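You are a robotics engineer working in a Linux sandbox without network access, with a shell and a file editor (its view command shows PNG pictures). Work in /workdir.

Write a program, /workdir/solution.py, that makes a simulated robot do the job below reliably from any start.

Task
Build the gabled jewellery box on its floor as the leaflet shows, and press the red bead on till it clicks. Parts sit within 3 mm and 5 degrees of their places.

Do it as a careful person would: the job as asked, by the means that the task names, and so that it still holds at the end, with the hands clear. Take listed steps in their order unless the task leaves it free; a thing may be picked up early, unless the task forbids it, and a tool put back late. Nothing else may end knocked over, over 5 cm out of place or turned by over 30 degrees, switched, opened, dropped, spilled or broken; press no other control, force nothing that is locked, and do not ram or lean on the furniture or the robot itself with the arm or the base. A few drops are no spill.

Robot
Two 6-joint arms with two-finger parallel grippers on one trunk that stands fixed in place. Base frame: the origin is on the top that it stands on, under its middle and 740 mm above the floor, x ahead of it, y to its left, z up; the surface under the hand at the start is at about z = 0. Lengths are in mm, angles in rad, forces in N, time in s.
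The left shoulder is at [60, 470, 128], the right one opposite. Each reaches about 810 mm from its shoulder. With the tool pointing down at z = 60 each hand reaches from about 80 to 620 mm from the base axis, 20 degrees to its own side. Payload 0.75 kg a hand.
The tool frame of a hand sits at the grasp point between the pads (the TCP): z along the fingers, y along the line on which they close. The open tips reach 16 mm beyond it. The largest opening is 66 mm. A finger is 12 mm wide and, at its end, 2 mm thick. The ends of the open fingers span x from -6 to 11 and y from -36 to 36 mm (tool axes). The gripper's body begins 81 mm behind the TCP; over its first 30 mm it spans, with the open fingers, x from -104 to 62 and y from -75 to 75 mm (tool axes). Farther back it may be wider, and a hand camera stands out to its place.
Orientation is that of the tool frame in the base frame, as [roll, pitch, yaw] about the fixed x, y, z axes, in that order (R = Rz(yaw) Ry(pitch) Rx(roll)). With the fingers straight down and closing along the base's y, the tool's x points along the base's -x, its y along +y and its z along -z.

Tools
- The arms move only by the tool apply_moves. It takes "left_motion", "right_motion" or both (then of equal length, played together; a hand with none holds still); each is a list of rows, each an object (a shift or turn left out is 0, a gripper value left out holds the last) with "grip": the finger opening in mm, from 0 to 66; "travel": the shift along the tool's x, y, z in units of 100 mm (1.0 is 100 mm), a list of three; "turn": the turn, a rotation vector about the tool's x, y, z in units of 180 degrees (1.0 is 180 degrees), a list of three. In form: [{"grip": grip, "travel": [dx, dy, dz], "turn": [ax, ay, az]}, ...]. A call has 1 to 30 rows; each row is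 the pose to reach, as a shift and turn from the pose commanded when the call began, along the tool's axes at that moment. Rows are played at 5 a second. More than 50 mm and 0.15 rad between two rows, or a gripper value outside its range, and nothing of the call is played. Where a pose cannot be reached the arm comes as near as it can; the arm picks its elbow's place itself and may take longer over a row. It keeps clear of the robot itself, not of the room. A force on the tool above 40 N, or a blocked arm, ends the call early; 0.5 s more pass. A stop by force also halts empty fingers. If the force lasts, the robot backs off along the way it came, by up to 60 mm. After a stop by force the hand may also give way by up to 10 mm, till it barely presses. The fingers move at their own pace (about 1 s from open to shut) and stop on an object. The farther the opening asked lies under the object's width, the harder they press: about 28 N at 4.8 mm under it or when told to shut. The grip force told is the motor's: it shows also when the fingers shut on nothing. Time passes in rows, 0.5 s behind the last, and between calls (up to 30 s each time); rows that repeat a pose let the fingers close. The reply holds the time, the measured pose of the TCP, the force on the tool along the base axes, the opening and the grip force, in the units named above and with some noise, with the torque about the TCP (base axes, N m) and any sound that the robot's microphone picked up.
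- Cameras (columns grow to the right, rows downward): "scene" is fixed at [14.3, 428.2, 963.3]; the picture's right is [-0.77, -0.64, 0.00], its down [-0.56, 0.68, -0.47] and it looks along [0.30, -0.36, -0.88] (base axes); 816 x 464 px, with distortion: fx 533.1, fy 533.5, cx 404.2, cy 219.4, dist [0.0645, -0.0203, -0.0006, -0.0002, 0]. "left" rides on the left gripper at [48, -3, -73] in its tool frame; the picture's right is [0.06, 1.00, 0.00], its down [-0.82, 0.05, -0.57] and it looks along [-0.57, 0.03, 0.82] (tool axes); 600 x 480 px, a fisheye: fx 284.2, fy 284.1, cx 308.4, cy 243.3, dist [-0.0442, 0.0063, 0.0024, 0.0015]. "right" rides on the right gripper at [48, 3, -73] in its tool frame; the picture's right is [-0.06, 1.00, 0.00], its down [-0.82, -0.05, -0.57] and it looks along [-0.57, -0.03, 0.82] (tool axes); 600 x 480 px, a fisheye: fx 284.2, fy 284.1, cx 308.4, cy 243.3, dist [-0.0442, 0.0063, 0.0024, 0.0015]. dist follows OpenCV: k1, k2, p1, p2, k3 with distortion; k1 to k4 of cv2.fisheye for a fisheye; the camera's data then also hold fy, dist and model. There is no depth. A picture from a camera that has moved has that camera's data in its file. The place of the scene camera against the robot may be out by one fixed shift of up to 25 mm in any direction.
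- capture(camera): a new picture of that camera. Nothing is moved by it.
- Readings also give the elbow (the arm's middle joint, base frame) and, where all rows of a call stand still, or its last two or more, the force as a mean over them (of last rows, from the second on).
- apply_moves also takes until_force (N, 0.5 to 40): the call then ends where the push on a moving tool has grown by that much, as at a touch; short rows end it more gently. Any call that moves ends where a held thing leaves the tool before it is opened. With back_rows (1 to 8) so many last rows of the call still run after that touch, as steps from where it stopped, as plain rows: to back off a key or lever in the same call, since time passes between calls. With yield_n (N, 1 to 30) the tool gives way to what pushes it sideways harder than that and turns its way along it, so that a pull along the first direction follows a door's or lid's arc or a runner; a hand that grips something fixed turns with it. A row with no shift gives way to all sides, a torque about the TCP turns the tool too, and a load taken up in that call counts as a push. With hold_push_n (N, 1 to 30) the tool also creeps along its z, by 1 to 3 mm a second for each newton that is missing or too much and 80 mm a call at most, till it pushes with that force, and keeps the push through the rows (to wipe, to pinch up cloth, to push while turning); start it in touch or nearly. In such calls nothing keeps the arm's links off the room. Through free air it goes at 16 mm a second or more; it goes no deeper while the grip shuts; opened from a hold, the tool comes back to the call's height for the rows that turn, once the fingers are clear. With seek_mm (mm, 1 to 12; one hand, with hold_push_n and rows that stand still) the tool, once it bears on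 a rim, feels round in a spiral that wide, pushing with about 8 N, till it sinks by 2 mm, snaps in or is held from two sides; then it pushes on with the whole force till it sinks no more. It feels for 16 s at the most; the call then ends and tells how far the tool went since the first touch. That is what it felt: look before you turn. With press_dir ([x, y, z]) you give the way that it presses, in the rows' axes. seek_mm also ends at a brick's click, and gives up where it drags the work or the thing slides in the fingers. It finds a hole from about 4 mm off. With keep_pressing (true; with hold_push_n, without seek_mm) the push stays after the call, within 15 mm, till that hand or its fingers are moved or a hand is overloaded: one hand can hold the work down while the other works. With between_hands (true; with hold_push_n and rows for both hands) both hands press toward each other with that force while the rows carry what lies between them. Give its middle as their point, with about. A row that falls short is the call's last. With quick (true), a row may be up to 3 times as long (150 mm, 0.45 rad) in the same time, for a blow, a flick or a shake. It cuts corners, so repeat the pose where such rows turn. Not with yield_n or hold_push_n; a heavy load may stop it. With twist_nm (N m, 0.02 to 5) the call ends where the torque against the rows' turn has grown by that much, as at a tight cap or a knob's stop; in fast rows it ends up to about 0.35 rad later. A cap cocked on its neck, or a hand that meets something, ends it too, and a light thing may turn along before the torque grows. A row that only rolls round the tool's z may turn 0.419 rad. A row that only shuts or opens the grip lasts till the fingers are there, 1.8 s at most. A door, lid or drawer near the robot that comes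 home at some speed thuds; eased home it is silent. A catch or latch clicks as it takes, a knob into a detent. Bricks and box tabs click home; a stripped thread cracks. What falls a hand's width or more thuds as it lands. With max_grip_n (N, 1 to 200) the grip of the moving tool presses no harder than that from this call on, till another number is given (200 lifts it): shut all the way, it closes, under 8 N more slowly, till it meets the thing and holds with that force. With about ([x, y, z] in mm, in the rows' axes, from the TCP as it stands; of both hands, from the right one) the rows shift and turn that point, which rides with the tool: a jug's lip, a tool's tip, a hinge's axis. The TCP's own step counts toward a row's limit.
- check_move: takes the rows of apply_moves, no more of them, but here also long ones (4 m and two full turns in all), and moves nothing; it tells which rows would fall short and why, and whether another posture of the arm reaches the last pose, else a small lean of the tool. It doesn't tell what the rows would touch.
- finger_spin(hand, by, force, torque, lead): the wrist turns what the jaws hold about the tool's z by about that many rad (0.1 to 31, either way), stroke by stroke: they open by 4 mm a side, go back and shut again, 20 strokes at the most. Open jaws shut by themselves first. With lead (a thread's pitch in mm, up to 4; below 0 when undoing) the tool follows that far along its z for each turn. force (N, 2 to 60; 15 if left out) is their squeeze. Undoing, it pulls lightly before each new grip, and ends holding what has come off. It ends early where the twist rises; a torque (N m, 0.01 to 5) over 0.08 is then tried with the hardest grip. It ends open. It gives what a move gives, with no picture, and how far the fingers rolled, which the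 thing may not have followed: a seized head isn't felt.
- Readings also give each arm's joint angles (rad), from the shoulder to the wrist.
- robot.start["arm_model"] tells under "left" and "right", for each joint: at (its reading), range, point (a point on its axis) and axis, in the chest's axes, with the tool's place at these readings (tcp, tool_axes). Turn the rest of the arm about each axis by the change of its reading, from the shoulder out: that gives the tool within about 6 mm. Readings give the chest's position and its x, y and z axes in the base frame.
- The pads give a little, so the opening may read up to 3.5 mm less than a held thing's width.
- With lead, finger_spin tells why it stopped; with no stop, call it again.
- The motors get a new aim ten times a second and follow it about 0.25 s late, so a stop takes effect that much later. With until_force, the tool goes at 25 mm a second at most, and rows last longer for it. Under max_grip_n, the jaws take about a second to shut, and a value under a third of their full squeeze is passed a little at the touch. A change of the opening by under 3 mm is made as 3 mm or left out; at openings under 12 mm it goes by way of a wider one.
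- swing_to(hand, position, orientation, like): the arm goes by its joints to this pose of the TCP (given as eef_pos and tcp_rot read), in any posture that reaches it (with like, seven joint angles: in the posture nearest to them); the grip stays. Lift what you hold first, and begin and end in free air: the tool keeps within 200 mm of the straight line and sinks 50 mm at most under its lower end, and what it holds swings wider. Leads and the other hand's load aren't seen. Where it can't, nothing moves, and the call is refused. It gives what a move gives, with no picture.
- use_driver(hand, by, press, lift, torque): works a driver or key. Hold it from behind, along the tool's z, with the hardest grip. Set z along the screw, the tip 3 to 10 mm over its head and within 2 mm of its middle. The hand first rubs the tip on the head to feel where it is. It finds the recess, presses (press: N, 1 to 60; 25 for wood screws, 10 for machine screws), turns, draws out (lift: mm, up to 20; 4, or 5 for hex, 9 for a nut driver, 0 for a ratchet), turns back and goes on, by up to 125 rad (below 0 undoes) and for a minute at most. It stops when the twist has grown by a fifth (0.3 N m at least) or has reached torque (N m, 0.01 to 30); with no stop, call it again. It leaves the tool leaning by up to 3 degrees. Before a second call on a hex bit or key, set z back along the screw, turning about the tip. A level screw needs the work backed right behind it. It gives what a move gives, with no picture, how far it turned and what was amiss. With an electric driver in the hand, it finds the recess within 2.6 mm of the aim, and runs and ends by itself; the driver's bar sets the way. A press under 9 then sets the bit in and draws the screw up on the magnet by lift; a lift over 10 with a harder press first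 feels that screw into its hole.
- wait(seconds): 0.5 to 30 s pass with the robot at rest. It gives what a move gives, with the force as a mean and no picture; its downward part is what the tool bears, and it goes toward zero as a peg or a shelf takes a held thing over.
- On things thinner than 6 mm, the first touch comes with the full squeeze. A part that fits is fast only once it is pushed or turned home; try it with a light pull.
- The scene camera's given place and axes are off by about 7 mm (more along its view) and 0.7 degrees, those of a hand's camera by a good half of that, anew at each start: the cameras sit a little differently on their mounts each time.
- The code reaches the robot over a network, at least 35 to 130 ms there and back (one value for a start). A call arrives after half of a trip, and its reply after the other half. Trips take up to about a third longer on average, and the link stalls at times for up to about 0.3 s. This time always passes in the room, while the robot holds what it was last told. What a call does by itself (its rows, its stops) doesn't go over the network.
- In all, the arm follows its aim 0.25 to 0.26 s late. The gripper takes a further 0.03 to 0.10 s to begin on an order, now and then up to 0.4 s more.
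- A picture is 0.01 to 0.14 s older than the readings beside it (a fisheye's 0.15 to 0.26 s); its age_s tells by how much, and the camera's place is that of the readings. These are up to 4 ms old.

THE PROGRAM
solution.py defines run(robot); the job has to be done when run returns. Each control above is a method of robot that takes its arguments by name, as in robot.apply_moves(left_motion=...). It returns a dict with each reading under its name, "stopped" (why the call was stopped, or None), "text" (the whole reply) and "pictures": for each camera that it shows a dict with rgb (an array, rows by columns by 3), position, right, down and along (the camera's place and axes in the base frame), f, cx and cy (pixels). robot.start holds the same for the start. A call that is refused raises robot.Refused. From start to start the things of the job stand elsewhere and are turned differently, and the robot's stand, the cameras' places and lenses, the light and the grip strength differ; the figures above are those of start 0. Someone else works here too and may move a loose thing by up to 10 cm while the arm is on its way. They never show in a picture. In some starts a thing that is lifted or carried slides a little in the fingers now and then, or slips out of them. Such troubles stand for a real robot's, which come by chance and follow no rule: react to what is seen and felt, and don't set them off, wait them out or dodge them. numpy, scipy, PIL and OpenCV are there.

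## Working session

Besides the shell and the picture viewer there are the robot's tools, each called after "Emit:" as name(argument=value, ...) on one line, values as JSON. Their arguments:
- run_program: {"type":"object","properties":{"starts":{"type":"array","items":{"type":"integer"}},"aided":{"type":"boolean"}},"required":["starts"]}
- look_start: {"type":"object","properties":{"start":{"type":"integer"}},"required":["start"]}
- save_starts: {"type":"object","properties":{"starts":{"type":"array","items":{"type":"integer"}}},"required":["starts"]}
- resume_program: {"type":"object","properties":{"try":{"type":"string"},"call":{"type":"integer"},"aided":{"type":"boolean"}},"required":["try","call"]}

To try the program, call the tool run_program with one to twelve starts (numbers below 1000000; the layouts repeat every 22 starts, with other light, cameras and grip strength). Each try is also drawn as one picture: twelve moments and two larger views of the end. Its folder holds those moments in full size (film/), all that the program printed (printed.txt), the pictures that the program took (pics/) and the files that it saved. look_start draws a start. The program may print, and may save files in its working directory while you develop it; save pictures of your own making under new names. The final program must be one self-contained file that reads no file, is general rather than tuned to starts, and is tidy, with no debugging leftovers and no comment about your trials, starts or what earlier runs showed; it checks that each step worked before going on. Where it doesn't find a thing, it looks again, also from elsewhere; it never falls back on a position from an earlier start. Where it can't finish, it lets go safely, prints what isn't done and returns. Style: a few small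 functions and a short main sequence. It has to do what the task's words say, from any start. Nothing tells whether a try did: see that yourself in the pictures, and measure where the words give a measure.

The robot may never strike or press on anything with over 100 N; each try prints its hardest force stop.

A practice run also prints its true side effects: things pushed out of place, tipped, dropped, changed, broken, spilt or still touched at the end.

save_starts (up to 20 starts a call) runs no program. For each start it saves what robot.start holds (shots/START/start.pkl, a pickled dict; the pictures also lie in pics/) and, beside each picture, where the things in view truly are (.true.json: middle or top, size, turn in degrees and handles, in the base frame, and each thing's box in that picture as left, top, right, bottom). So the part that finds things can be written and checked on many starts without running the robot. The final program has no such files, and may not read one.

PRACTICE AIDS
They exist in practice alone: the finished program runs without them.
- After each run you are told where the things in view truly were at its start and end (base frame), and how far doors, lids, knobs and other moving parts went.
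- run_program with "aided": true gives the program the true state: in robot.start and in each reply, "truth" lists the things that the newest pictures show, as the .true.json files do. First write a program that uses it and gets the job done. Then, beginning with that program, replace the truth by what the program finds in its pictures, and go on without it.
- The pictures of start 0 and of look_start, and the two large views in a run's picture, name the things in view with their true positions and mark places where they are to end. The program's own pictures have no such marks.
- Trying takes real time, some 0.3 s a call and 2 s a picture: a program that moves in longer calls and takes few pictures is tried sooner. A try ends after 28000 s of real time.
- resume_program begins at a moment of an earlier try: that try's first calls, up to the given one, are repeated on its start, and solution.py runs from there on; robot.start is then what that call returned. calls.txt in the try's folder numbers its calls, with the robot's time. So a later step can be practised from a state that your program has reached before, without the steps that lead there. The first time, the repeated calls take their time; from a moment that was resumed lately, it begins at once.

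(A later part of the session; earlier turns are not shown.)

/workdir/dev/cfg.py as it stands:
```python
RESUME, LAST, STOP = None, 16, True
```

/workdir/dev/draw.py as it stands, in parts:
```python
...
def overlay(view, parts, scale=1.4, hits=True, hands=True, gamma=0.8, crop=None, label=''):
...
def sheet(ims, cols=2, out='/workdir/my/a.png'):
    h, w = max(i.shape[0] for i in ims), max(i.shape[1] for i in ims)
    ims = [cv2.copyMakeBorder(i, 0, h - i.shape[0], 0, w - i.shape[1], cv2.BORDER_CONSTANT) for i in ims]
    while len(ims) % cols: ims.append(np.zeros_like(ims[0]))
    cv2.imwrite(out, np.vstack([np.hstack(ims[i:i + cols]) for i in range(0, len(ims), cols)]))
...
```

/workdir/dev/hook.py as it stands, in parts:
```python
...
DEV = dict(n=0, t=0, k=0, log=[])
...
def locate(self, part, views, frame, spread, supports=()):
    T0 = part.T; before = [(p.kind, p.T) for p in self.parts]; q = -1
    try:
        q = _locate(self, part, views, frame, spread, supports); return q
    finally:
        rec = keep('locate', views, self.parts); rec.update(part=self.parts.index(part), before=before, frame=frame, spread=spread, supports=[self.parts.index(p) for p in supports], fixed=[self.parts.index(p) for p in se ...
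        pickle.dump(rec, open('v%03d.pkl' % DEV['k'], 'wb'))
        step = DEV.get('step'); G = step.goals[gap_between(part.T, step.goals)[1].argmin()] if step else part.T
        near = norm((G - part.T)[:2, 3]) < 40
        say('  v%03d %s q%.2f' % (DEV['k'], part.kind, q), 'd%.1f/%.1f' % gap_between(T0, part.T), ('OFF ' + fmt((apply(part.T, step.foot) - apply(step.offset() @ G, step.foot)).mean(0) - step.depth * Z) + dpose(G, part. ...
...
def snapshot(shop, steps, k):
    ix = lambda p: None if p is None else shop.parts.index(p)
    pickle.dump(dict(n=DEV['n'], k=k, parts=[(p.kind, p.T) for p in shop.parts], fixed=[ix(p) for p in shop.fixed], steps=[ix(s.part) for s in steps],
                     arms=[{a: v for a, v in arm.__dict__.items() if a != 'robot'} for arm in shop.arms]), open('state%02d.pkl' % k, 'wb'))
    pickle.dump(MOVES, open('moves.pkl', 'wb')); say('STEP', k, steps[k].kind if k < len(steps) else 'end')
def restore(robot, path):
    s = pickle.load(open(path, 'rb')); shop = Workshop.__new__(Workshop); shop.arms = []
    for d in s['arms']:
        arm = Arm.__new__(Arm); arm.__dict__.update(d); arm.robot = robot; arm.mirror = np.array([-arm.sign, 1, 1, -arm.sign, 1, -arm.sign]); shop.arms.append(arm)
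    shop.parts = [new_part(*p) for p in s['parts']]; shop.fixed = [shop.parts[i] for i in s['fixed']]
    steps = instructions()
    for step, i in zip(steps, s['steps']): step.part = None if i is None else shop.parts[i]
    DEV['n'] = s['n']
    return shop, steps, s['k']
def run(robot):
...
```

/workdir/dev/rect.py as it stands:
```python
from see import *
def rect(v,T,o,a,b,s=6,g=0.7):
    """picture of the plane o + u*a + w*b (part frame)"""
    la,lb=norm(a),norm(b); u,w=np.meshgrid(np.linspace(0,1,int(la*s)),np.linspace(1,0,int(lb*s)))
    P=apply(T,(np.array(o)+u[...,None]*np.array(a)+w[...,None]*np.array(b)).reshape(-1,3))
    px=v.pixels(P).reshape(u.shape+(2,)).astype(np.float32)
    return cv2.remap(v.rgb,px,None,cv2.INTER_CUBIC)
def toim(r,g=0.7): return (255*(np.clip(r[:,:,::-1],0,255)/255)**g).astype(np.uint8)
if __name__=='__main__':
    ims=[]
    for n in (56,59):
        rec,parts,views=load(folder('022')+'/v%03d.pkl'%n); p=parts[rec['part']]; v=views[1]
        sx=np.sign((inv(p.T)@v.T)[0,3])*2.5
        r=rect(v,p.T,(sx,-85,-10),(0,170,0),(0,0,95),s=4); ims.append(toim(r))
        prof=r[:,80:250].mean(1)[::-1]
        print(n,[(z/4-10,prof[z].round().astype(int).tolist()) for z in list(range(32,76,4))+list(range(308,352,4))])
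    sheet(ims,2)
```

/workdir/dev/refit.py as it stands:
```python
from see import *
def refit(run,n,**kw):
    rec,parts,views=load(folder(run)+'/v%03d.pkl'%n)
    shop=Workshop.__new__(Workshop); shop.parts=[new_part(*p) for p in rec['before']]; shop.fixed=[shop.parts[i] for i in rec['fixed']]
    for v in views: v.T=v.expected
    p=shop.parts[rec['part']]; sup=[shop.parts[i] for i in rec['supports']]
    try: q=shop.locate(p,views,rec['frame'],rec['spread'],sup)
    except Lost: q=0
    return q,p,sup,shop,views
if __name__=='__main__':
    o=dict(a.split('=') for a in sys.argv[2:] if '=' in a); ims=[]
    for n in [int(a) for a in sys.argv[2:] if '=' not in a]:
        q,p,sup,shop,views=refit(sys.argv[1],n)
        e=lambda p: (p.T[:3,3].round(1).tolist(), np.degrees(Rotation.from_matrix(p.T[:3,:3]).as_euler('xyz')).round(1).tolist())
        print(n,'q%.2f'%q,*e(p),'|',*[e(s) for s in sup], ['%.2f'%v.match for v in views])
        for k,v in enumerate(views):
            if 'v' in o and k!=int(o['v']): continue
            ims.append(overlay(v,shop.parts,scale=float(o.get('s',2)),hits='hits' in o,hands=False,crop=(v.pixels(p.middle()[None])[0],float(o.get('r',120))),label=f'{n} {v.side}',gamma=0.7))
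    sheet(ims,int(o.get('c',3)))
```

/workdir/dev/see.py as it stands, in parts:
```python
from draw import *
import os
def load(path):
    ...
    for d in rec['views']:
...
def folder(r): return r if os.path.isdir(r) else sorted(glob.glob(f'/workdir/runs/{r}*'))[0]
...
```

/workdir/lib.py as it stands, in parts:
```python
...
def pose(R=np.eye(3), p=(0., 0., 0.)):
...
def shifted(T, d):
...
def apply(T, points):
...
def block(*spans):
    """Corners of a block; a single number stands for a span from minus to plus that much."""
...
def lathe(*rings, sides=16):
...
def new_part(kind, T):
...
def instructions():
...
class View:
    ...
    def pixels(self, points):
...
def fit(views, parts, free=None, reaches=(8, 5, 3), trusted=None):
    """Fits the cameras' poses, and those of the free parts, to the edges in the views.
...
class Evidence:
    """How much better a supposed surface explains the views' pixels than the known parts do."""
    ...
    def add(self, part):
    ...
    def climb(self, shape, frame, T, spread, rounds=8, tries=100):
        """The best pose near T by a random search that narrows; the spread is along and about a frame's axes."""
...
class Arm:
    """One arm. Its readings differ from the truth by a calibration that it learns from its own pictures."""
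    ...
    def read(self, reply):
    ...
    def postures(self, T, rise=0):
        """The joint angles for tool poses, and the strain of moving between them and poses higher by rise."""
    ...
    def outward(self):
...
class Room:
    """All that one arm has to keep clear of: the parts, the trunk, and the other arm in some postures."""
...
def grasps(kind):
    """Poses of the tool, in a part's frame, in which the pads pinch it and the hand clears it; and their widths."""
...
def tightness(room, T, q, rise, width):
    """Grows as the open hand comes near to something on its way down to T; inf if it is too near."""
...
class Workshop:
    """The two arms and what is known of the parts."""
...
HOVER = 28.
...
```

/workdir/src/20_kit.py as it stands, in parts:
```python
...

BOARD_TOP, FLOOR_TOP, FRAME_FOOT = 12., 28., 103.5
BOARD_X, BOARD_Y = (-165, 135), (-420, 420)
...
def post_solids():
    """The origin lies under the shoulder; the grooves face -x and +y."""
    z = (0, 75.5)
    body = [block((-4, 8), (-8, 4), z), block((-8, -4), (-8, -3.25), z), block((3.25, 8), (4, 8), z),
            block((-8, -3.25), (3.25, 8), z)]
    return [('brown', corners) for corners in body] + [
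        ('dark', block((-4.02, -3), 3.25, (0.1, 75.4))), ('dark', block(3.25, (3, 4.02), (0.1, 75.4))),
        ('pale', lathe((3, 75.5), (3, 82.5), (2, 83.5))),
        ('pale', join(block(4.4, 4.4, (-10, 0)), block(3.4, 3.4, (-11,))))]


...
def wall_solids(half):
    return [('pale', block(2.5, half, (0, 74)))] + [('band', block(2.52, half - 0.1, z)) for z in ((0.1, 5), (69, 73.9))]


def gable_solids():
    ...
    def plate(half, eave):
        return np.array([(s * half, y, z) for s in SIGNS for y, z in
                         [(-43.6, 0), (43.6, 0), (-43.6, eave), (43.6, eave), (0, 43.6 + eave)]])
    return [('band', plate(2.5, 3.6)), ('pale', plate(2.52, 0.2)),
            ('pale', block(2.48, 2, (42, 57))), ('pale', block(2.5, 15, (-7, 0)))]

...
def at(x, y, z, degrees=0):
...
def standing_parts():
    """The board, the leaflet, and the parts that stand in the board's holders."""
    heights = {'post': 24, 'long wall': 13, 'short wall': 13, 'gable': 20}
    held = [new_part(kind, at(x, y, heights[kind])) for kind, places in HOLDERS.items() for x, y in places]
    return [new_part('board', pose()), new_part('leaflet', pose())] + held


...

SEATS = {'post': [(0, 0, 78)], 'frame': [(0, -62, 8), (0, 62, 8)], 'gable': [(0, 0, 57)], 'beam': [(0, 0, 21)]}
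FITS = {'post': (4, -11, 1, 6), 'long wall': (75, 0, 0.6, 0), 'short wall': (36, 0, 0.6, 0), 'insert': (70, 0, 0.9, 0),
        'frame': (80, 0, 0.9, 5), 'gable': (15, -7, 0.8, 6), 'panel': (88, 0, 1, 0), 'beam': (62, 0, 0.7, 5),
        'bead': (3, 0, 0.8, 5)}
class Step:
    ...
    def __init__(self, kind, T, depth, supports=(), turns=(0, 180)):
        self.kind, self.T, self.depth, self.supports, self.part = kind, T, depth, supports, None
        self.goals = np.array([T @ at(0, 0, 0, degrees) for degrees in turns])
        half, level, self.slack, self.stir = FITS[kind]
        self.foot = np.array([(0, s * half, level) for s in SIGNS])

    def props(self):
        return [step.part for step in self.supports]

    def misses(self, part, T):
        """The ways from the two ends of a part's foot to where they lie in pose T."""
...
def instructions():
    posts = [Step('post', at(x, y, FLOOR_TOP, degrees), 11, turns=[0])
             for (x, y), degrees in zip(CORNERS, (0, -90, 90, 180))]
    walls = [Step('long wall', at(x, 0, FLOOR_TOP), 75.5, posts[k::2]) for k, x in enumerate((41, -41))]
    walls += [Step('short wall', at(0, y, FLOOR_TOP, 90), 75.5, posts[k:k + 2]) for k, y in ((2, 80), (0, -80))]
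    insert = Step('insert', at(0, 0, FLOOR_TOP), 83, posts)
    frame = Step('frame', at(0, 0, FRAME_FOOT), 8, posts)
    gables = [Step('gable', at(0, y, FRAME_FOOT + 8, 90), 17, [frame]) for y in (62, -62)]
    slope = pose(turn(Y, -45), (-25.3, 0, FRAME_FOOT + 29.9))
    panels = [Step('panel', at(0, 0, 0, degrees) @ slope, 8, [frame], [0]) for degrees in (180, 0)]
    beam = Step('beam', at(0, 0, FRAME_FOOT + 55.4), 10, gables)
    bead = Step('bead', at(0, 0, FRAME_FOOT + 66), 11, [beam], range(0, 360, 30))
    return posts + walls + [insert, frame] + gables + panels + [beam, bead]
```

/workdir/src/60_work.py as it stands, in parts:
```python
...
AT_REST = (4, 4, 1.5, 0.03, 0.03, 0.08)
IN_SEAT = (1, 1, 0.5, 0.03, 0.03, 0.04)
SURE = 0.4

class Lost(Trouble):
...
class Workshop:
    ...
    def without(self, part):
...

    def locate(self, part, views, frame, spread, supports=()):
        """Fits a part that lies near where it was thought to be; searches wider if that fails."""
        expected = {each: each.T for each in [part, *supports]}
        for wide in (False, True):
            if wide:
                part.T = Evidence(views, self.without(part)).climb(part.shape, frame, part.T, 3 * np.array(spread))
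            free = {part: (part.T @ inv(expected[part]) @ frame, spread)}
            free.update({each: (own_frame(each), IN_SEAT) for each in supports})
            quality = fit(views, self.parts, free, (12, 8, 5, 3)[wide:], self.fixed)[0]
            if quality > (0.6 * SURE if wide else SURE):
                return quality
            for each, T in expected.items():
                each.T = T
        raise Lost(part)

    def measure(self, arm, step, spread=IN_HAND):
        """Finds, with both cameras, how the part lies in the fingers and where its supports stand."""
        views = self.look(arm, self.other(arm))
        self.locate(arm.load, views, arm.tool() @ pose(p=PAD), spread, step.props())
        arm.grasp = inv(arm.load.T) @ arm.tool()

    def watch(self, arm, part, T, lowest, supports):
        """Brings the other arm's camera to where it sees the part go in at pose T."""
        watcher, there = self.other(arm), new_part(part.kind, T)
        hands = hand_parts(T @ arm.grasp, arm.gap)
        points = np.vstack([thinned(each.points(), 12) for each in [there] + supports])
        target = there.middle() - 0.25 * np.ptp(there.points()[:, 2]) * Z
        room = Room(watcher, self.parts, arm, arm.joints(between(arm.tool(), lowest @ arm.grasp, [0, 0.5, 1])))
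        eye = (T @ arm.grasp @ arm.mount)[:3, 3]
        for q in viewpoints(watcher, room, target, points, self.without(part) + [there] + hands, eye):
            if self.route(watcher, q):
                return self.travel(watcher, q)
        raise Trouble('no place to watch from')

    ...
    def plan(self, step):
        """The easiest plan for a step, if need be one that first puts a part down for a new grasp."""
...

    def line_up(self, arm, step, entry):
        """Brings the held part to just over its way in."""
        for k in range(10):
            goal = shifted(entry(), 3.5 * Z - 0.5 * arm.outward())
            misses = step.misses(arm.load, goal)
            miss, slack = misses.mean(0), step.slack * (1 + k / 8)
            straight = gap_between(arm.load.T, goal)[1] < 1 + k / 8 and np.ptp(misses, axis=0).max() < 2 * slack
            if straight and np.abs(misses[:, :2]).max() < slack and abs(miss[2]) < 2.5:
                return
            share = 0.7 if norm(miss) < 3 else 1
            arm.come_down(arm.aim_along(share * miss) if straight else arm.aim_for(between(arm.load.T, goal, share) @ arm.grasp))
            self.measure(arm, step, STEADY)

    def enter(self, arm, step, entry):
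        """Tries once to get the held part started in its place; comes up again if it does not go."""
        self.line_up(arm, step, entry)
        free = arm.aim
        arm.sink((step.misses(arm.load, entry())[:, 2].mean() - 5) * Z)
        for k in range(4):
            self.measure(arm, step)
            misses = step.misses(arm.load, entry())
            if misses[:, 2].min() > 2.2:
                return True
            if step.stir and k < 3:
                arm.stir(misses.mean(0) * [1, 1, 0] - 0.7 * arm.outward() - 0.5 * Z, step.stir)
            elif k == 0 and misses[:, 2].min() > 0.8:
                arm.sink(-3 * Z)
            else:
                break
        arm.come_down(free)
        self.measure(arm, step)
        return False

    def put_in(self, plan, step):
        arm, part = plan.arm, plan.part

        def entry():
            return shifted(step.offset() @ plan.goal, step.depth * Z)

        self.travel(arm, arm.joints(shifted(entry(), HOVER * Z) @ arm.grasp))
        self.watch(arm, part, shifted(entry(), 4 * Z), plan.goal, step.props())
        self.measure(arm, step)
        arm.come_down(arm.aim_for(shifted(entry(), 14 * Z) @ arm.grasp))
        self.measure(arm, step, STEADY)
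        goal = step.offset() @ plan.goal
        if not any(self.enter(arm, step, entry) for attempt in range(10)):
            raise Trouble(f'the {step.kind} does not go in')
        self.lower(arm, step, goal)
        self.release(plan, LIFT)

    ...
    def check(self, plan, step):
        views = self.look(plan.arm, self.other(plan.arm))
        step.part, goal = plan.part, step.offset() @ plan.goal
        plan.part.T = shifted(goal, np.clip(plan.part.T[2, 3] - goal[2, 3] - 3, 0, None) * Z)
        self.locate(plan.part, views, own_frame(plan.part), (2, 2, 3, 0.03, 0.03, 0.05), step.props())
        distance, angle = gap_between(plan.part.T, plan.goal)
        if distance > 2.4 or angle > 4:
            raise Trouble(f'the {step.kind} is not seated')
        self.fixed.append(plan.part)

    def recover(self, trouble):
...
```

```bash
cd /workdir/dev && cat > ends.py <<'E'
from see import *
o=dict(a.split('=') for a in sys.argv[2:] if '=' in a); ims=[]; R=float(o.get('r',28)); S=float(o.get('s',6))
for n in [a for a in sys.argv[2:] if '=' not in a]:
    rec,parts,views=load(folder(sys.argv[1])+'/v%03d.pkl'%int(n)); p=parts[rec['part']]
    sup=[parts[i] for i in rec['supports']]
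    print(n,[apply(s.T,np.array([[0,0,76.]]))[0].round(1).tolist() for s in sup], apply(p.T,np.array([[0,-75,0],[0,75,0.]])).round(1).tolist())
    for v in views:
        for y in (-float(o.get('y',75)),float(o.get('y',75))):
            c=v.pixels(apply(p.T,np.array([[0,y,float(o.get('z',0))]])))[0]
            ims.append(overlay(v,[] if 'raw' in o else parts,scale=S,hits='hits' in o,hands=False,crop=(c,R),label=f'{n} {v.side} {y}',gamma=0.6))
sheet(ims,4)
E
python3 ends.py 025_start0 48 49; python3 -c "
import cv2,numpy as np
a=cv2.imread('../my/a.png'); import os; os.system('python3 see.py 025_start0 49 r=0 s=1.12 hits=1'); b=cv2.imread('../my/a.png'); cv2.imwrite('../my/a.png',np.vstack([a,b[:,:a.shape[1]]]))"
```

```text
48 [[42.5, -80.1, 104.3], [41.7, 80.8, 104.0]] [[42.0, -74.7, 107.6], [41.7, 75.3, 106.5]]
49 [[43.2, -79.5, 104.3], [43.8, 83.3, 104.2]] [[43.4, -71.9, 104.9], [43.8, 78.1, 105.6]]
```

View /workdir/my/a.png

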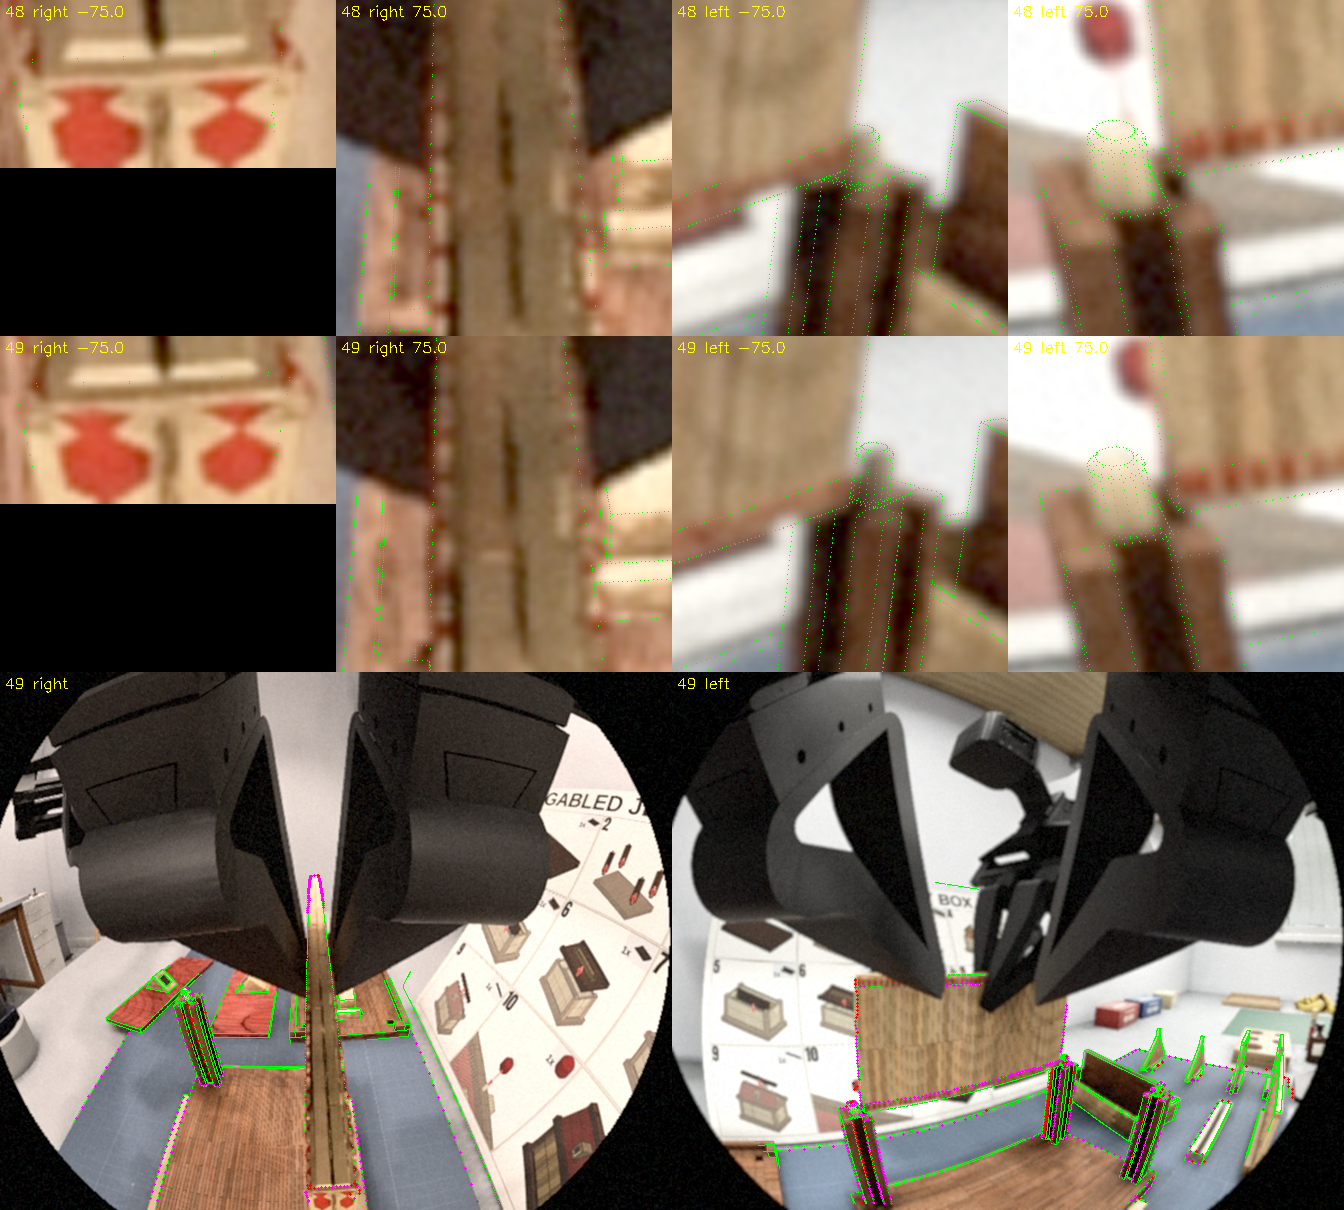

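```bash
cd /workdir && python3 - <<'E'
import json
d=json.load(open('shots/13/pics/000_scene.true.json'))
print([k for k in d])
seen=set()
for t in d['things']:
    if t['name'] not in seen: seen.add(t['name']); print({k:v for k,v in t.items() if k not in('box',)})
E
W=110 dev/lg 025_start13 8 12 | grep -v sink | tail -42
```

```text
['time_s', 'things']
{'name': 'grooved post', 'centre': [434.0, 312.0, 60.0], 'size': [16.0, 16.0, 94.0], 'yaw': -90.0, 'tilt': 0, 'foot_top_z': [13.0, 107.0]}
{'name': 'long wall', 'centre': [264.0, -275.0, 50.0], 'size': [150.0, 5.0, 75.0], 'yaw': -90.0, 'tilt': 0, 'foot_top_z': [12.0, 87.0]}
{'name': 'short wall', 'centre': [264.0, -422.0, 50.0], 'size': [72.0, 5.0, 75.0], 'yaw': -90.0, 'tilt': 0, 'foot_top_z': [12.0, 87.0]}
{'name': 'ring insert', 'centre': [416.0, -275.0, 38.0], 'size': [141.0, 74.0, 52.0], 'yaw': -90.0, 'tilt': 0, 'foot_top_z': [12.0, 64.0]}
{'name': 'eaves frame', 'centre': [412.0, 170.0, 24.0], 'size': [190.0, 114.0, 24.0], 'yaw': -90.0, 'tilt': 0, 'foot_top_z': [12.0, 36.0]}
{'name': 'pointed gable', 'centre': [334.0, -422.0, 45.0], 'size': [87.0, 5.0, 65.0], 'yaw': -90.0, 'tilt': 0, 'foot_top_z': [12.0, 77.0]}
{'name': 'roof panel', 'centre': [303.0, 170.0, 25.0], 'size': [176.0, 62.0, 25.0], 'yaw': -90.0, 'tilt': 0, 'foot_top_z': [12.0, 37.0]}
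{'name': 'ridge beam', 'centre': [140.0, -35.0, 11.0], 'size': [176.0, 17.0, 21.0], 'yaw': 76.0, 'tilt': 0, 'foot_top_z': [0.0, 21.0]}
{'name': 'ridge bead', 'centre': [112.0, 123.0, 8.0], 'size': [16.0, 16.0, 16.0], 'yaw': -144.0, 'tilt': 0, 'foot_top_z': [0.0, 16.0]}
505 v095 q0.88 d0.9/0.2 [-1.2 1.1 29.2][-0.1 -0.2 0.4] 0.87/0.2 0.78/0.7
509 v096 q0.85 d0.3/0.1 [-0.3 2.8 16.6][0.4 -0.2 -0.1] 0.86/0.5 0.76/0.5
513 v097 q0.88 d0.7/0.5 [-0.2 0.2 2.2][-0.1 -0.3 0.0] 0.87/0.4 0.75/0.8
517 v098 q0.90 d0.3/0.1 [-0.2 -0.2 -4.3][-0.1 -0.3 0.1] 0.88/0.4 0.80/0.6
521 v099 q0.93 d4.2/0.4 [0.1 0.6 -14.4][-0.3 -0.4 0.2] 0.88/0.7 0.82/1.1
525 v100 q0.85 d0.3/0.3 [-0.7 -0.7 -31.1][-0.5 -0.5 0.4] 0.85/0.8 0.79/0.8
529 v101 q0.77 d0.1/0.6 [0.1 0.4 -46.8][0.1 -0.4 0.4] 0.73/0.5 0.79/0.5
533 v102 q0.64 d0.5/0.1 [-0.2 0.0 -63.2][0.2 -0.3 0.6] 0.64/0.5 0.78/0.6
537 v103 q0.26 d39.7/14.8 [8.0 -38.7 -82.3][-11.5 -9.4 0.9] 0.38/0.7 0.79/0.7
542 v104 q0.53 d0.3/1.0 [-0.1 0.0 -83.2][0.3 -0.1 1.0] 0.65/0.4 0.78/0.8
542 STEP 9 frame
542 TAKE frame left [73 240 12] az-90 t40 -> [0 0 104] az-90 t40 cost 0.00 cpu 157
548 v105 q0.90 d0.9/0.2  0.88/0.4
558 v106 q0.66 d0.7/0.6 [-3.6 -1.2 25.5][0.3 -0.6 -0.9] 0.68/0.6 0.63/0.7
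562 v107 q0.60 d4.8/0.6 [5.3 -1.3 16.5][-0.4 0.0 1.4] 0.49/1.1 0.66/1.0
566 v108 q0.68 d0.9/0.2 [-0.7 1.0 1.9][0.1 0.1 0.5] 0.59/0.8 0.73/0.6
570 v109 q0.68 d0.3/0.1 [-1.0 0.5 -4.8][-0.0 0.0 0.3] 0.60/0.7 0.70/0.6
574 v110 q0.67 d0.6/0.6 [-0.7 -1.0 -7.1][0.1 0.1 0.3] 0.61/0.7 0.69/0.5
579 v111 q0.75 d1.0/0.2 [-0.6 -0.4 -7.3][0.1 0.1 0.2] 0.75/0.7 0.70/0.5
579 STEP 10 gable
579 TAKE gable right [-5 -352 20] az-90 t65 -> [0 62 112] az-0 t65 cost 0.82 cpu 167
586 v112 q0.86 d1.1/0.3  0.61/1.1
597 v113 q0.74 d1.0/0.2 [-1.5 3.5 27.9][0.6 0.2 0.6] 0.65/0.4 0.70/0.3
601 v114 q0.75 d0.4/0.2 [-1.2 3.0 17.7][0.3 0.4 0.3] 0.69/0.3 0.71/0.2
605 v115 q0.74 d0.1/0.2 [-0.8 -0.4 4.1][0.2 -0.1 0.8] 0.68/0.3 0.71/0.1
609 v116 q0.80 d0.2/0.4 [-0.7 -0.3 -4.3][0.4 0.3 0.8] 0.70/0.3 0.70/0.2
613 v117 q0.80 d0.5/0.2 [-0.3 0.4 -13.4][0.2 0.3 0.7] 0.70/0.2 0.67/0.1
617 v118 q0.80 d0.5/0.6 [0.6 0.1 -16.4][0.6 -0.1 1.3] 0.72/0.2 0.68/0.3
622 v119 q0.80 d0.7/0.9 [0.5 -0.5 -16.7][-0.4 0.1 0.9] 0.66/0.2 0.70/0.2
622 STEP 11 gable
622 TAKE gable right [70 -352 20] az0 t0 -> [0 -62 112] az0 t0 cost 0.50 cpu 176
628 v120 q0.81 d0.6/0.3  0.73/0.8
638 v121 q0.71 d2.5/0.9 [0.1 0.5 26.7][-0.0 0.7 0.6] 0.82/0.1 0.74/0.4
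642 v122 q0.71 d0.4/0.3 [-1.8 3.8 16.3][0.2 -0.2 0.1] 0.81/0.1 0.74/0.4
646 v123 q0.69 d0.3/0.1 [-0.9 0.4 4.3][0.4 -0.2 0.3] 0.83/0.3 0.73/0.5
650 v124 q0.77 d0.5/0.1 [0.4 0.2 -4.9][0.4 -0.2 0.3] 0.82/0.4 0.76/0.4
654 v125 q0.76 d0.2/0.6 [-0.1 -0.4 -12.2][0.5 -0.8 0.5] 0.79/0.5 0.76/0.5
658 v126 q0.63 d0.3/0.7 [0.1 -0.2 -16.6][0.7 -0.2 0.6] 0.77/0.5 0.75/0.5
663 v127 q0.66 d0.6/0.3 [0.4 -0.6 -16.9][-0.3 -0.1 0.2] 0.81/0.4 0.73/0.4
663 STEP 12 panel
663 TROUBLE Trouble('no panel within reach') [47 65 238] [1 -64 194]
663 _stop:1444 <- <lambda>:1445 <- g:1409 <- install:1372 <- run:1472 RuntimeError(Trouble('no panel within re
```

```bash
cd /workdir/dev && python3 - <<'E'
from rect import *
ims=[]
def grid(im,o,hi,s):
    for z in range(int(np.ceil(o[1]/5))*5,int(hi[1]),5):
        r=int((hi[1]-z)*s); im[min(r,len(im)-1),::6]=(0,255,0); cv2.putText(im,str(z),(0,r),0,0.35,(0,255,255),1)
    for x in range(int(np.ceil(o[0]/5))*5,int(hi[0]),5):
        im[::6,int((x-o[0])*s)]=(0,255,0) if x else (0,0,255)
    return im
for n,k in ((119,1),(127,1)):
    rec,parts,views=load(folder('025_start13')+'/v%03d.pkl'%n); p=parts[rec['part']]; v=views[k]
    y=p.T[1,3]+2.5*np.sign(v.T[1,3]-p.T[1,3]); print(n,v.T[:3,3],p.T[:3,3])
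    ims.append(grid(toim(rect(v,pose(),(p.T[0,3]-60,y,98),(120,0,0),(0,0,78),s=6)),(-60,98),(60,176),6))
for n,k in ((113,1),(121,1)):
    rec,parts,views=load(folder('025_start13')+'/v%03d.pkl'%n); p=parts[rec['part']]; v=views[k]
    sx=np.sign((inv(p.T)@v.T)[0,3])*2.5
    ims.append(grid(toim(rect(v,p.T,(sx,-60,-14),(0,120,0),(0,0,78),s=6)),(-60,-14),(60,64),6))
sheet(ims,2)
E
```

```text
119 [ 70.72 195.47 273.38] [  0.3   60.63 111.76]
127 [ 72.94 152.94 240.03] [  0.48 -63.42 111.63]
```

View /workdir/my/a.png

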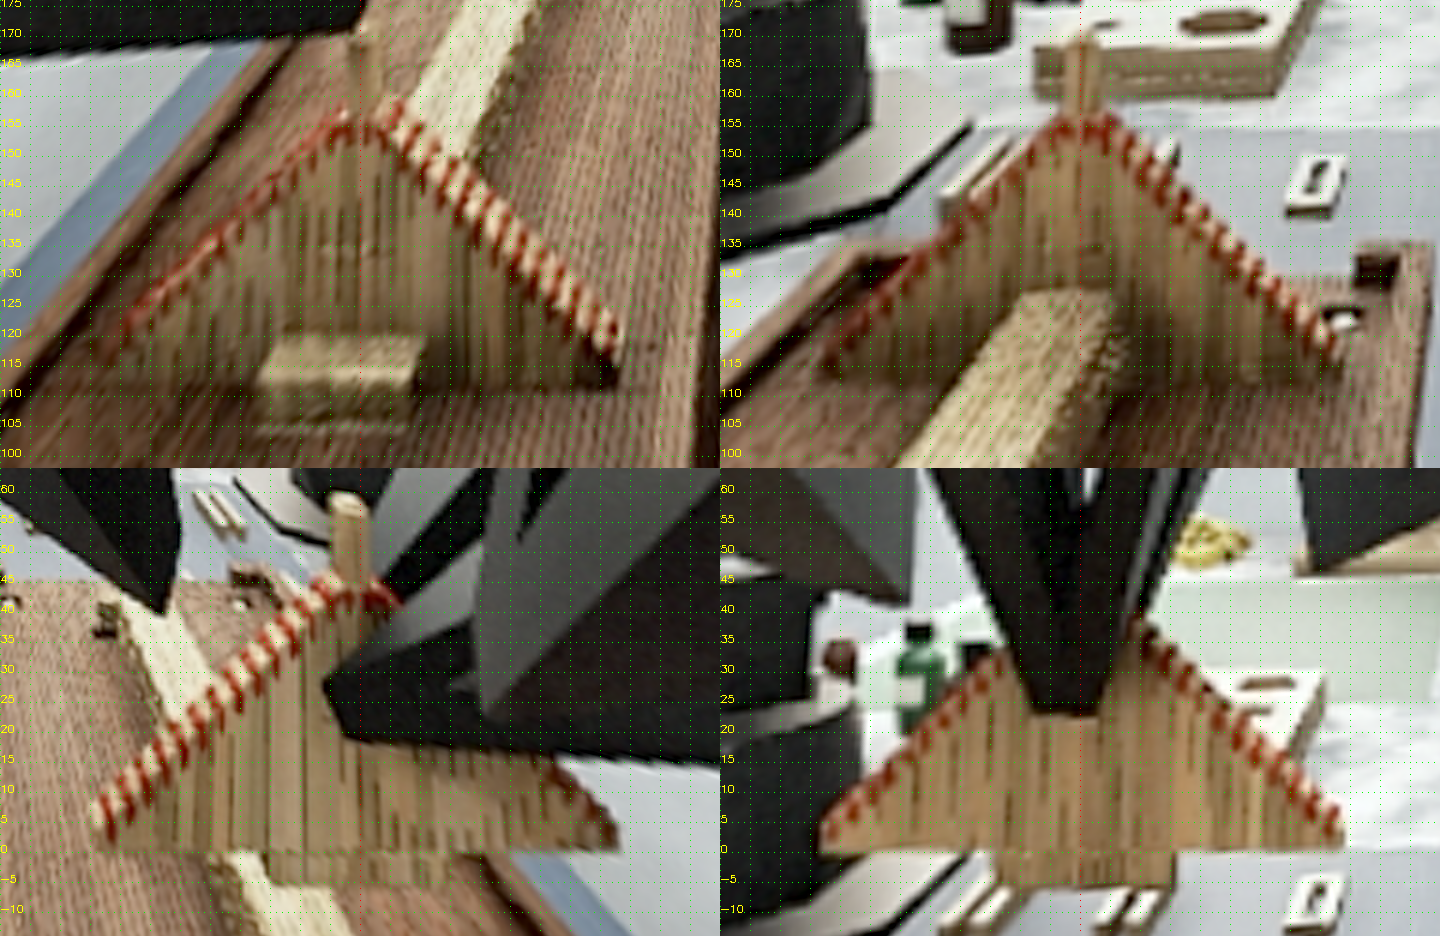

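```bash
cd /workdir
python3 - <<'E'
s=open('src/20_kit.py').read()
s=s.replace("z = (0, 75.5)\n","z = (0, 76)\n").replace("(0.1, 75.4)","(0.1, 75.9)").replace("lathe((3, 75.5), (3, 82.5), (2, 83.5))","lathe((3, 76), (3, 82), (2, 83))")
s=s.replace("12., 28., 103.5","12., 28., 104.").replace("FLOOR_TOP), 75.5, posts","FLOOR_TOP), 76, posts").replace("FLOOR_TOP, 90), 75.5, posts","FLOOR_TOP, 90), 76, posts")
s=s.replace("block(2.5, half, (0, 74))","block(2.5, half, (0, 75))").replace("((0.1, 5), (69, 73.9))","((0.1, 5.5), (69.7, 74.9))")
s=s.replace("'long wall': 13, 'short wall': 13, 'gable': 20","'long wall': 12, 'short wall': 12, 'gable': 18.7")
s=s.replace("""[(-43.6, 0), (43.6, 0), (-43.6, eave), (43.6, eave), (0, 43.6 + eave)]])
    return [('band', plate(2.5, 3.6)), ('pale', plate(2.52, 0.2)),
            ('pale', block(2.48, 2, (42, 57))), ('pale', block(2.5, 15, (-7, 0)))]""","""[(43.5, 0), (43.5, eave), (3, 40.5 + eave), (-3, 40.5 + eave), (-43.5, eave), (-43.5, 0)]])
    return [('band', plate(2.5, 4.2)), ('pale', plate(2.52, 0.2)),
            ('pale', lathe((2.45, 44), (2.45, 57.3), (1.8, 58.3))), ('pale', block(2.5, 15, (-6.7, 0)))]""")
s=s.replace("'gable': [(0, 0, 57)]","'gable': [(0, 0, 58)]").replace("'gable': (15, -7,","'gable': (15, -6.7,")
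s=s.replace("""FITS = {""","""PLAY = {'post': (0.4, 0.4, 0.2, 0.003, 0.003, 0.03), 'frame': (1, 1, 0.3, 0.004, 0.004, 0.012),
        'gable': (0.8, 0.8, 0.3, 0.005, 0.02, 0.015), 'beam': (1.5, 1.5, 1, 0.01, 0.04, 0.02)}
FITS = {""")
s=s.replace("""    def props(self):
        return [step.part for step in self.supports]
""","""    def props(self):
        \"\"\"The supporting parts, each with its pose at rest and the spread of that pose.\"\"\"
        return {step.part: (step.seat, PLAY[step.kind]) for step in self.supports}
""").replace("self.kind, self.T, self.depth, self.supports, self.part = kind, T, depth, supports, None","self.kind, self.depth, self.supports, self.part, self.seat = kind, depth, supports, None, None")
open('src/20_kit.py','w').write(s)

s=open('src/60_work.py').read()
a=s.index("    def locate("); b=s.index("    def measure")
s=s[:a]+'''    def locate(self, part, views, frame, spread, props={}):
        """Fits a part that lies near where it was thought to be, with its props; searches wider if that fails."""
        expected, fits = part.T, [(0.6 * SURE, {each: each.T for each in [part, *props]})]
        for wide in (False, True):
            if wide:
                part.T = Evidence(views, self.without(part)).climb(part.shape, frame, expected, 3 * np.array(spread))
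            free = {part: (part.T @ inv(expected) @ frame, spread)}
            for each, (seat, play) in props.items():
                each.T, free[each] = seat, (seat, play)
            quality = fit(views, self.parts, free, (12, 8, 5, 3)[wide:], self.fixed)[0]
            fits.append((quality - 0.4 * SURE * wide, {each: each.T for each in free}))
            if quality > SURE:
                break
        quality, poses = max(fits, key=lambda tried: tried[0])
        for each, T in poses.items():
            each.T = T
        if poses is fits[0][1]:
            raise Lost(part)
        return quality

'''+s[b:]
s=s.replace("IN_SEAT = (1, 1, 0.5, 0.03, 0.03, 0.04)\n","")
s=s.replace("for each in [there] + supports])","for each in [there, *supports]])")
s=s.replace("""        self.fixed.append(plan.part)
""","""        if step.kind in PLAY:
            plan.part.T = goal
            fit(views, self.parts, {plan.part: (goal, np.array(PLAY[step.kind]) * [2, 2, 1, 1, 1, 1])}, (5, 3), self.fixed)
        step.seat = plan.part.T
        self.fixed.append(plan.part)
""")
s=s.replace("""    def line_up(self, arm, step, entry):""","""    def line_up(self, arm, step, entry, aside):""").replace("goal = shifted(entry(), 3.5 * Z - 0.5 * arm.outward())","goal = shifted(entry() @ pose(p=aside * X), 3.5 * Z - 0.3 * arm.outward())")
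s=s.replace("def enter(self, arm, step, entry):","def enter(self, arm, step, entry, aside):").replace("self.line_up(arm, step, entry)","self.line_up(arm, step, entry, aside)")
s=s.replace("self.enter(arm, step, entry) for attempt in range(10)","self.enter(arm, step, entry, aside) for aside in TRIALS")
s+="TRIALS = (0, 0, 0.7, -0.7, 0, 1.3, -1.3, 0.7, -0.7, 0, 2, -2)\n"
open('src/60_work.py','w').write(s)
s=open('dev/hook.py').read()
s=s.replace("def locate(self, part, views, frame, spread, supports=()):","def locate(self, part, views, frame, spread, supports={}):").replace("supports=[self.parts.index(p) for p in supports],","supports=[self.parts.index(p) for p in supports], props=list(supports.values()),")
s=s.replace("steps=[ix(s.part) for s in steps],","steps=[ix(s.part) for s in steps], seats=[s.seat for s in steps],").replace("    DEV['n'] = s['n']\n","    for k, step in enumerate(steps): step.seat = s['seats'][k] if 'seats' in s else step.part and step.part.T\n    DEV['n'] = s['n']\n")
open('dev/hook.py','w').write(s)
s=open('dev/refit.py').read()
s=s.replace("rec['spread'],sup)","rec['spread'],dict(zip(sup,rec['props'])) if 'props' in rec else {s:(at(*np.sign(s.T[:2,3])*[41,80],28,90*round(np.degrees(np.arctan2(s.T[1,0],s.T[0,0]))/90)),PLAY['post']) if s.kind=='post' else (s.T,PLAY[s.kind]) for s in sup})")
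open('dev/refit.py','w').write(s)
E
./build.sh dev/cfg.py dev/hook.py; cd dev; export OMP_NUM_THREADS=1; python3 refit.py 025_start0 39 40 43 44 48 49; python3 refit.py 025_start4 43 44 48 49 53; python3 refit.py 025_start13 103 115 118 119 127; cat t_plan.py
```

```text
39 q0.92 [41.5, -0.6, 106.3] [-0.2, -0.0, -0.4] | ([41.0, -80.0, 28.0], [0.0, 0.0, 0.2]) ([41.0, 80.1, 28.0], [-0.0, 0.0, 89.1]) ['0.76', '0.75']
40 q0.89 [42.9, 1.5, 102.0] [1.8, -0.2, -0.7] | ([41.1, -80.0, 28.0], [-0.0, 0.0, -0.1]) ([41.3, 80.5, 28.0], [0.1, 0.1, 89.6]) ['0.76', '0.64']
43 q0.89 [41.7, -1.1, 105.6] [-0.1, -0.2, 0.1] | ([40.9, -80.2, 28.0], [0.0, -0.0, 0.4]) ([41.0, 80.3, 28.0], [-0.0, 0.0, 89.1]) ['0.75', '0.73']
44 q0.88 [43.6, 1.5, 104.5] [0.1, -0.7, 0.0] | ([41.1, -80.0, 28.0], [-0.0, 0.0, 0.2]) ([41.2, 80.6, 28.0], [0.0, 0.1, 89.2]) ['0.75', '0.64']
48 q0.90 [42.0, -0.1, 106.4] [-0.5, -0.3, 0.1] | ([41.0, -80.0, 28.0], [0.0, -0.0, 0.0]) ([41.0, 80.3, 28.0], [-0.0, 0.0, 88.7]) ['0.76', '0.72']
49 q0.88 [43.7, 2.5, 104.6] [0.2, -0.4, -0.1] | ([41.1, -80.0, 28.0], [0.0, 0.0, -0.1]) ([41.2, 80.6, 28.0], [0.0, 0.1, 89.2]) ['0.75', '0.61']
43 q0.86 [41.2, -1.0, 106.4] [-0.2, -0.5, -0.3] | ([40.9, -80.2, 28.0], [0.0, -0.0, 0.4]) ([41.0, 80.3, 28.0], [-0.0, 0.0, 88.5]) ['0.75', '0.77']
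44 q0.86 [43.0, 1.1, 102.2] [1.7, -0.9, -0.6] | ([41.0, -80.1, 28.0], [-0.0, 0.0, 0.0]) ([41.5, 80.7, 28.0], [0.1, 0.1, 89.2]) ['0.71', '0.67']
48 q0.87 [41.9, -0.8, 106.2] [0.1, -0.2, 0.2] | ([41.0, -80.1, 28.0], [0.0, 0.0, 0.3]) ([41.1, 80.3, 28.0], [0.0, 0.1, 89.2]) ['0.77', '0.76']
49 q0.85 [44.2, 1.2, 104.5] [-0.1, -0.9, -0.2] | ([41.2, -79.8, 28.0], [-0.0, 0.0, -0.4]) ([41.4, 80.6, 28.0], [0.1, 0.1, 89.1]) ['0.72', '0.62']
53 q0.85 [42.6, -4.0, 100.0] [-3.0, -0.9, 0.1] | ([40.9, -80.2, 28.0], [0.0, -0.0, 0.4]) ([41.0, 80.1, 28.0], [-0.0, 0.0, 89.6]) ['0.71', '0.74']
103 q0.35 [0.6, -0.5, 33.3] [0.2, -0.2, 0.9] | ([41.0, -80.1, 28.0], [0.0, 0.0, 0.2]) ([-40.8, -79.9, 28.0], [-0.0, -0.0, -89.8]) ([41.0, 80.0, 28.0], [0.0, 0.0, 89.3]) ([-40.9, 79.8, 28.1], [-0.0, -0.0, 179.0]) ['0.26', '0.80']
115 q0.74 [-1.6, 60.4, 132.4] [-0.1, -0.4, 90.8] | ([-0.4, -1.1, 104.3], [-0.0, -0.1, -179.9]) ['0.68', '0.71']
118 q0.81 [0.6, 61.3, 112.1] [-0.3, -0.8, 91.3] | ([0.0, -0.9, 104.1], [-0.1, -0.4, -179.9]) ['0.72', '0.67']
119 q0.80 [-0.0, 60.6, 111.5] [-0.0, 0.3, 90.7] | ([-0.1, -1.0, 104.1], [-0.0, -0.2, -179.9]) ['0.67', '0.70']
127 q0.71 [0.3, -63.4, 111.6] [-0.2, -0.0, -89.9] | ([-0.0, -0.9, 104.3], [-0.1, -0.0, -179.9]) ['0.82', '0.73']
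from draw import *
class Fake:
    def __init__(s, st): s.start = st
def world(s):
    tr=truth(s); ox=max(x['centre'][0]-95 for x in tr if 'post' in x['name'])
    parts=standing_parts()
    for t in tr:
        k=t['name'].split()[-1]
        if k in ('insert','panel','beam','bead','frame'):
            sh=SHAPES[k]; R=turn(Z,t['yaw']+90); c=np.array(t['centre'])-[ox,-70,0]
            if t['tilt']>60: R=R@turn(X,90)
            p=new_part(k,pose(R,c)@pose(p=-(sh.low+sh.high)/2))
            if 0<t['tilt']<60:
                best=None
                for a in range(0,360,5):
                    T=pose(turn(turn(Z,a)@X,t['tilt'])@R,c)@pose(p=-(sh.low+sh.high)/2); P=apply(T,sh.points); pen=(ground(P)-P[:,2]).max()
                    if best is None or pen<best[0]: best=(pen,T)
                p.T=best[1]
            parts.append(p)
    st=pickle.load(open(f'/workdir/shots/{s}/start.pkl','rb'))
    arms=[Arm(Fake(st),x) for x in('left','right')]
    for a in arms:
        a.errors[0]=350-ox; a.q=a.joints(pose(pointing(0,0),(250-ox,480*a.sign+70,270)))
    return parts,arms,ox
def describe(T):
    z=T[:3,2]; return 'az%4.0f t%3.0f cam%s'%(np.degrees(np.arctan2(z[1],z[0])),np.degrees(np.arccos(min(1,-z[2]))),'^' if T[2,0]>0.05 else 'v')
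if __name__=='__main__':
  for s in map(int,sys.argv[1:]):
    parts,arms,ox=world(s); steps=instructions(); done=[]
    for step in steps:
        t0=time.time(); opts=[]
        for p in parts:
            if p.kind==step.kind and p not in done:
                rooms=[Room(a,[x for x in parts if x is not p]) for a in arms]
                opts.append((direct_plan(rooms,p,step.goals,step.depth+25),p))
        txt=' | '.join('-' if pl is None else '%.2f'%pl.cost for pl,p in opts)
        ok=[o for o in opts if o[0]]
        if ok:
            pl,p=min(ok,key=lambda o:o[0].cost); txt+='   '+pl.arm.side+' pick '+describe(p.T@pl.grasp)+' put '+describe(pl.goal@pl.grasp)
        else:
            for _,p in opts:
                rooms=[Room(a,[x for x in parts if x is not p]) for a in arms]; pl=plan_by_way_of_table(rooms,p,step.goals,step.depth+25)
                txt+=' VIA '+('NONE' if not pl else '%.2f %s %s %.0f %s'%(pl.cost,pl.arm.side,pl.goal[:3,3],np.degrees(np.arctan2(pl.goal[1,0],pl.goal[0,0])),describe(pl.goal@pl.grasp)))
        p.T=step.T; done.append(p); 
        if step.kind in ('insert','panel','beam','bead') or not ok: print(s,step.kind,txt,'%.1fs'%(time.time()-t0))
```

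```bash
cd /workdir/dev && cat > st.py <<'E'
from see import *
def state(run,k):
    s = pickle.load(open(folder(run)+'/state%02d.pkl'%k, 'rb')); shop = Workshop.__new__(Workshop); shop.arms = []
    for d in s['arms']:
        arm = Arm.__new__(Arm); arm.__dict__.update(d); shop.arms.append(arm)
    shop.parts = [new_part(*p) for p in s['parts']]; shop.fixed = [shop.parts[i] for i in s['fixed']]
    steps = instructions()
    for j,(step, i) in enumerate(zip(steps, s['steps'])):
        step.part = None if i is None else shop.parts[i]; step.seat = s['seats'][j] if 'seats' in s else step.part and step.part.T
    return shop,steps
def describe(T):
    z=T[:3,2]; return 'az%.0f t%.0f %s'%(np.degrees(np.arctan2(z[1],z[0])),np.degrees(np.arccos(min(1,-z[2]))),'^' if T[2,0]>0.05 else 'v')
E
export OMP_NUM_THREADS=1; python3 - <<'E'
from st import *
shop,steps=state('025_start13',12)
print([a.errors for a in shop.arms])
held,w=grasps('panel'); print(len(held))
for k in (12,13):
  step=steps[k]
  for arm in shop.arms:
    p=[p for p in shop.parts if p.kind=='panel'][0]; room=Room(arm,shop.without(p))
    ends=step.goals[0]@held; q,c=arm.postures(ends,step.depth+HOVER)
    print(k,arm.side,[(describe(e),round(x,1),round(tightness(room,e,qq,36,22),1)) for e,x,qq in zip(ends,c,q) if np.isfinite(x)][::2])
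E
```

```text
[array([12.37, -1.46,  0.81,  0.  , -0.01, -0.01, -0.  ,  0.  ,  0.01,  0.03, -0.01, -0.  , -2.52, -0.74, -4.5 , -0.01, -0.  , -0.  ]), array([17.24,  3.15,  1.31, -0.01,  0.  ,  0.02,  0.  , -0.  ,  0.01, -0.07,  0.02,  0.04,  3.04, -2.07, -6.34, -0.01, -0.  ,  0.  ])]
62
12 left []
12 right [('az-0 t30 v', np.float64(0.0), 0.0), ('az-0 t20 v', np.float64(0.0), 0.0), ('az-0 t10 v', np.float64(0.0), 0.0), ('az-0 t0 v', np.float64(0.2), 0.0), ('az180 t10 ^', np.float64(0.7), 0.0), ('az180 t15 v', np.float64(1.1), 0.0), ('az180 t5 v', np.float64(0.4), 0.0), ('az-0 t5 ^', np.float64(0.1), 0.0), ('az-0 t15 ^', np.float64(0.0), 0.0), ('az-0 t25 ^', np.float64(0.0), 0.0), ('az-0 t35 ^', np.float64(0.0), 0.0)]
13 left [('az0 t35 ^', np.float64(1.0), 0.0), ('az0 t45 ^', np.float64(0.6), 0.0), ('az0 t55 ^', np.float64(0.3), inf), ('az0 t65 ^', np.float64(0.1), inf), ('az0 t75 ^', np.float64(0.0), inf), ('az0 t85 ^', np.float64(0.0), inf), ('az0 t95 ^', np.float64(0.0), inf), ('az0 t105 ^', np.float64(0.1), inf), ('az0 t115 ^', np.float64(0.3), inf), ('az0 t115 v', np.float64(0.3), inf), ('az0 t105 v', np.float64(0.0), inf), ('az0 t95 v', np.float64(0.0), inf), ('az0 t85 v', np.float64(0.0), inf), ('az0 t75 v', np.float64(0.0), inf), ('az0 t65 v', np.float64(0.1), inf), ('az0 t55 v', np.float64(0.3), np.float64(1.0)), ('az0 t45 v', np.float64(0.6), 0.0)]
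13 right [('az180 t30 v', np.float64(0.6), 0.0), ('az180 t20 v', np.float64(0.1), 0.0), ('az180 t10 v', np.float64(0.0), 0.0), ('az180 t0 v', np.float64(0.0), 0.0), ('az0 t10 ^', np.float64(0.0), 0.0), ('az0 t20 ^', np.float64(0.0), 0.0), ('az0 t30 ^', np.float64(0.0), 0.0), ('az0 t40 ^', np.float64(0.0), 0.0), ('az0 t50 ^', np.float64(0.0), 0.0), ('az0 t60 ^', np.float64(0.0), 0.0), ('az0 t70 ^', np.float64(0.0), inf), ('az0 t80 ^', np.float64(0.0), inf), ('az0 t90 ^', np.float64(0.0), inf), ('az0 t100 ^', np.float64(0.0), inf), ('az0 t110 ^', np.float64(0.0), inf), ('az0 t120 ^', np.float64(0.1), inf), ('az0 t110 v', np.float64(0.0), inf), ('az0 t100 v', np.float64(0.0), inf), ('az0 t90 v', np.float64(0.0), inf), ('az0 t80 v', np.float64(0.0), inf), ('az0 t70 v', np.float64(0.0), np.float64(1.3)), ('az0 t60 v', np.float64(0.0), 0.0), ('az0 t50 v', np.float64(0.0), 0.0), ('az0 t40 v', np.float64(0.0), 0.0), ('az0 t30 v', np.float64(0.0), 0.0), ('az0 t20 v', np.float64(0.0), 0.0), ('az0 t10 v', np.float64(0.0), 0.0), ('az180 t0 v', np.float64(0.0), 0.0), ('az180 t10 ^', np.float64(0.0), 0.0), ('az180 t20 ^', np.float64(0.2), 0.0), ('az180 t30 ^', np.float64(0.6), 0.0)]
```

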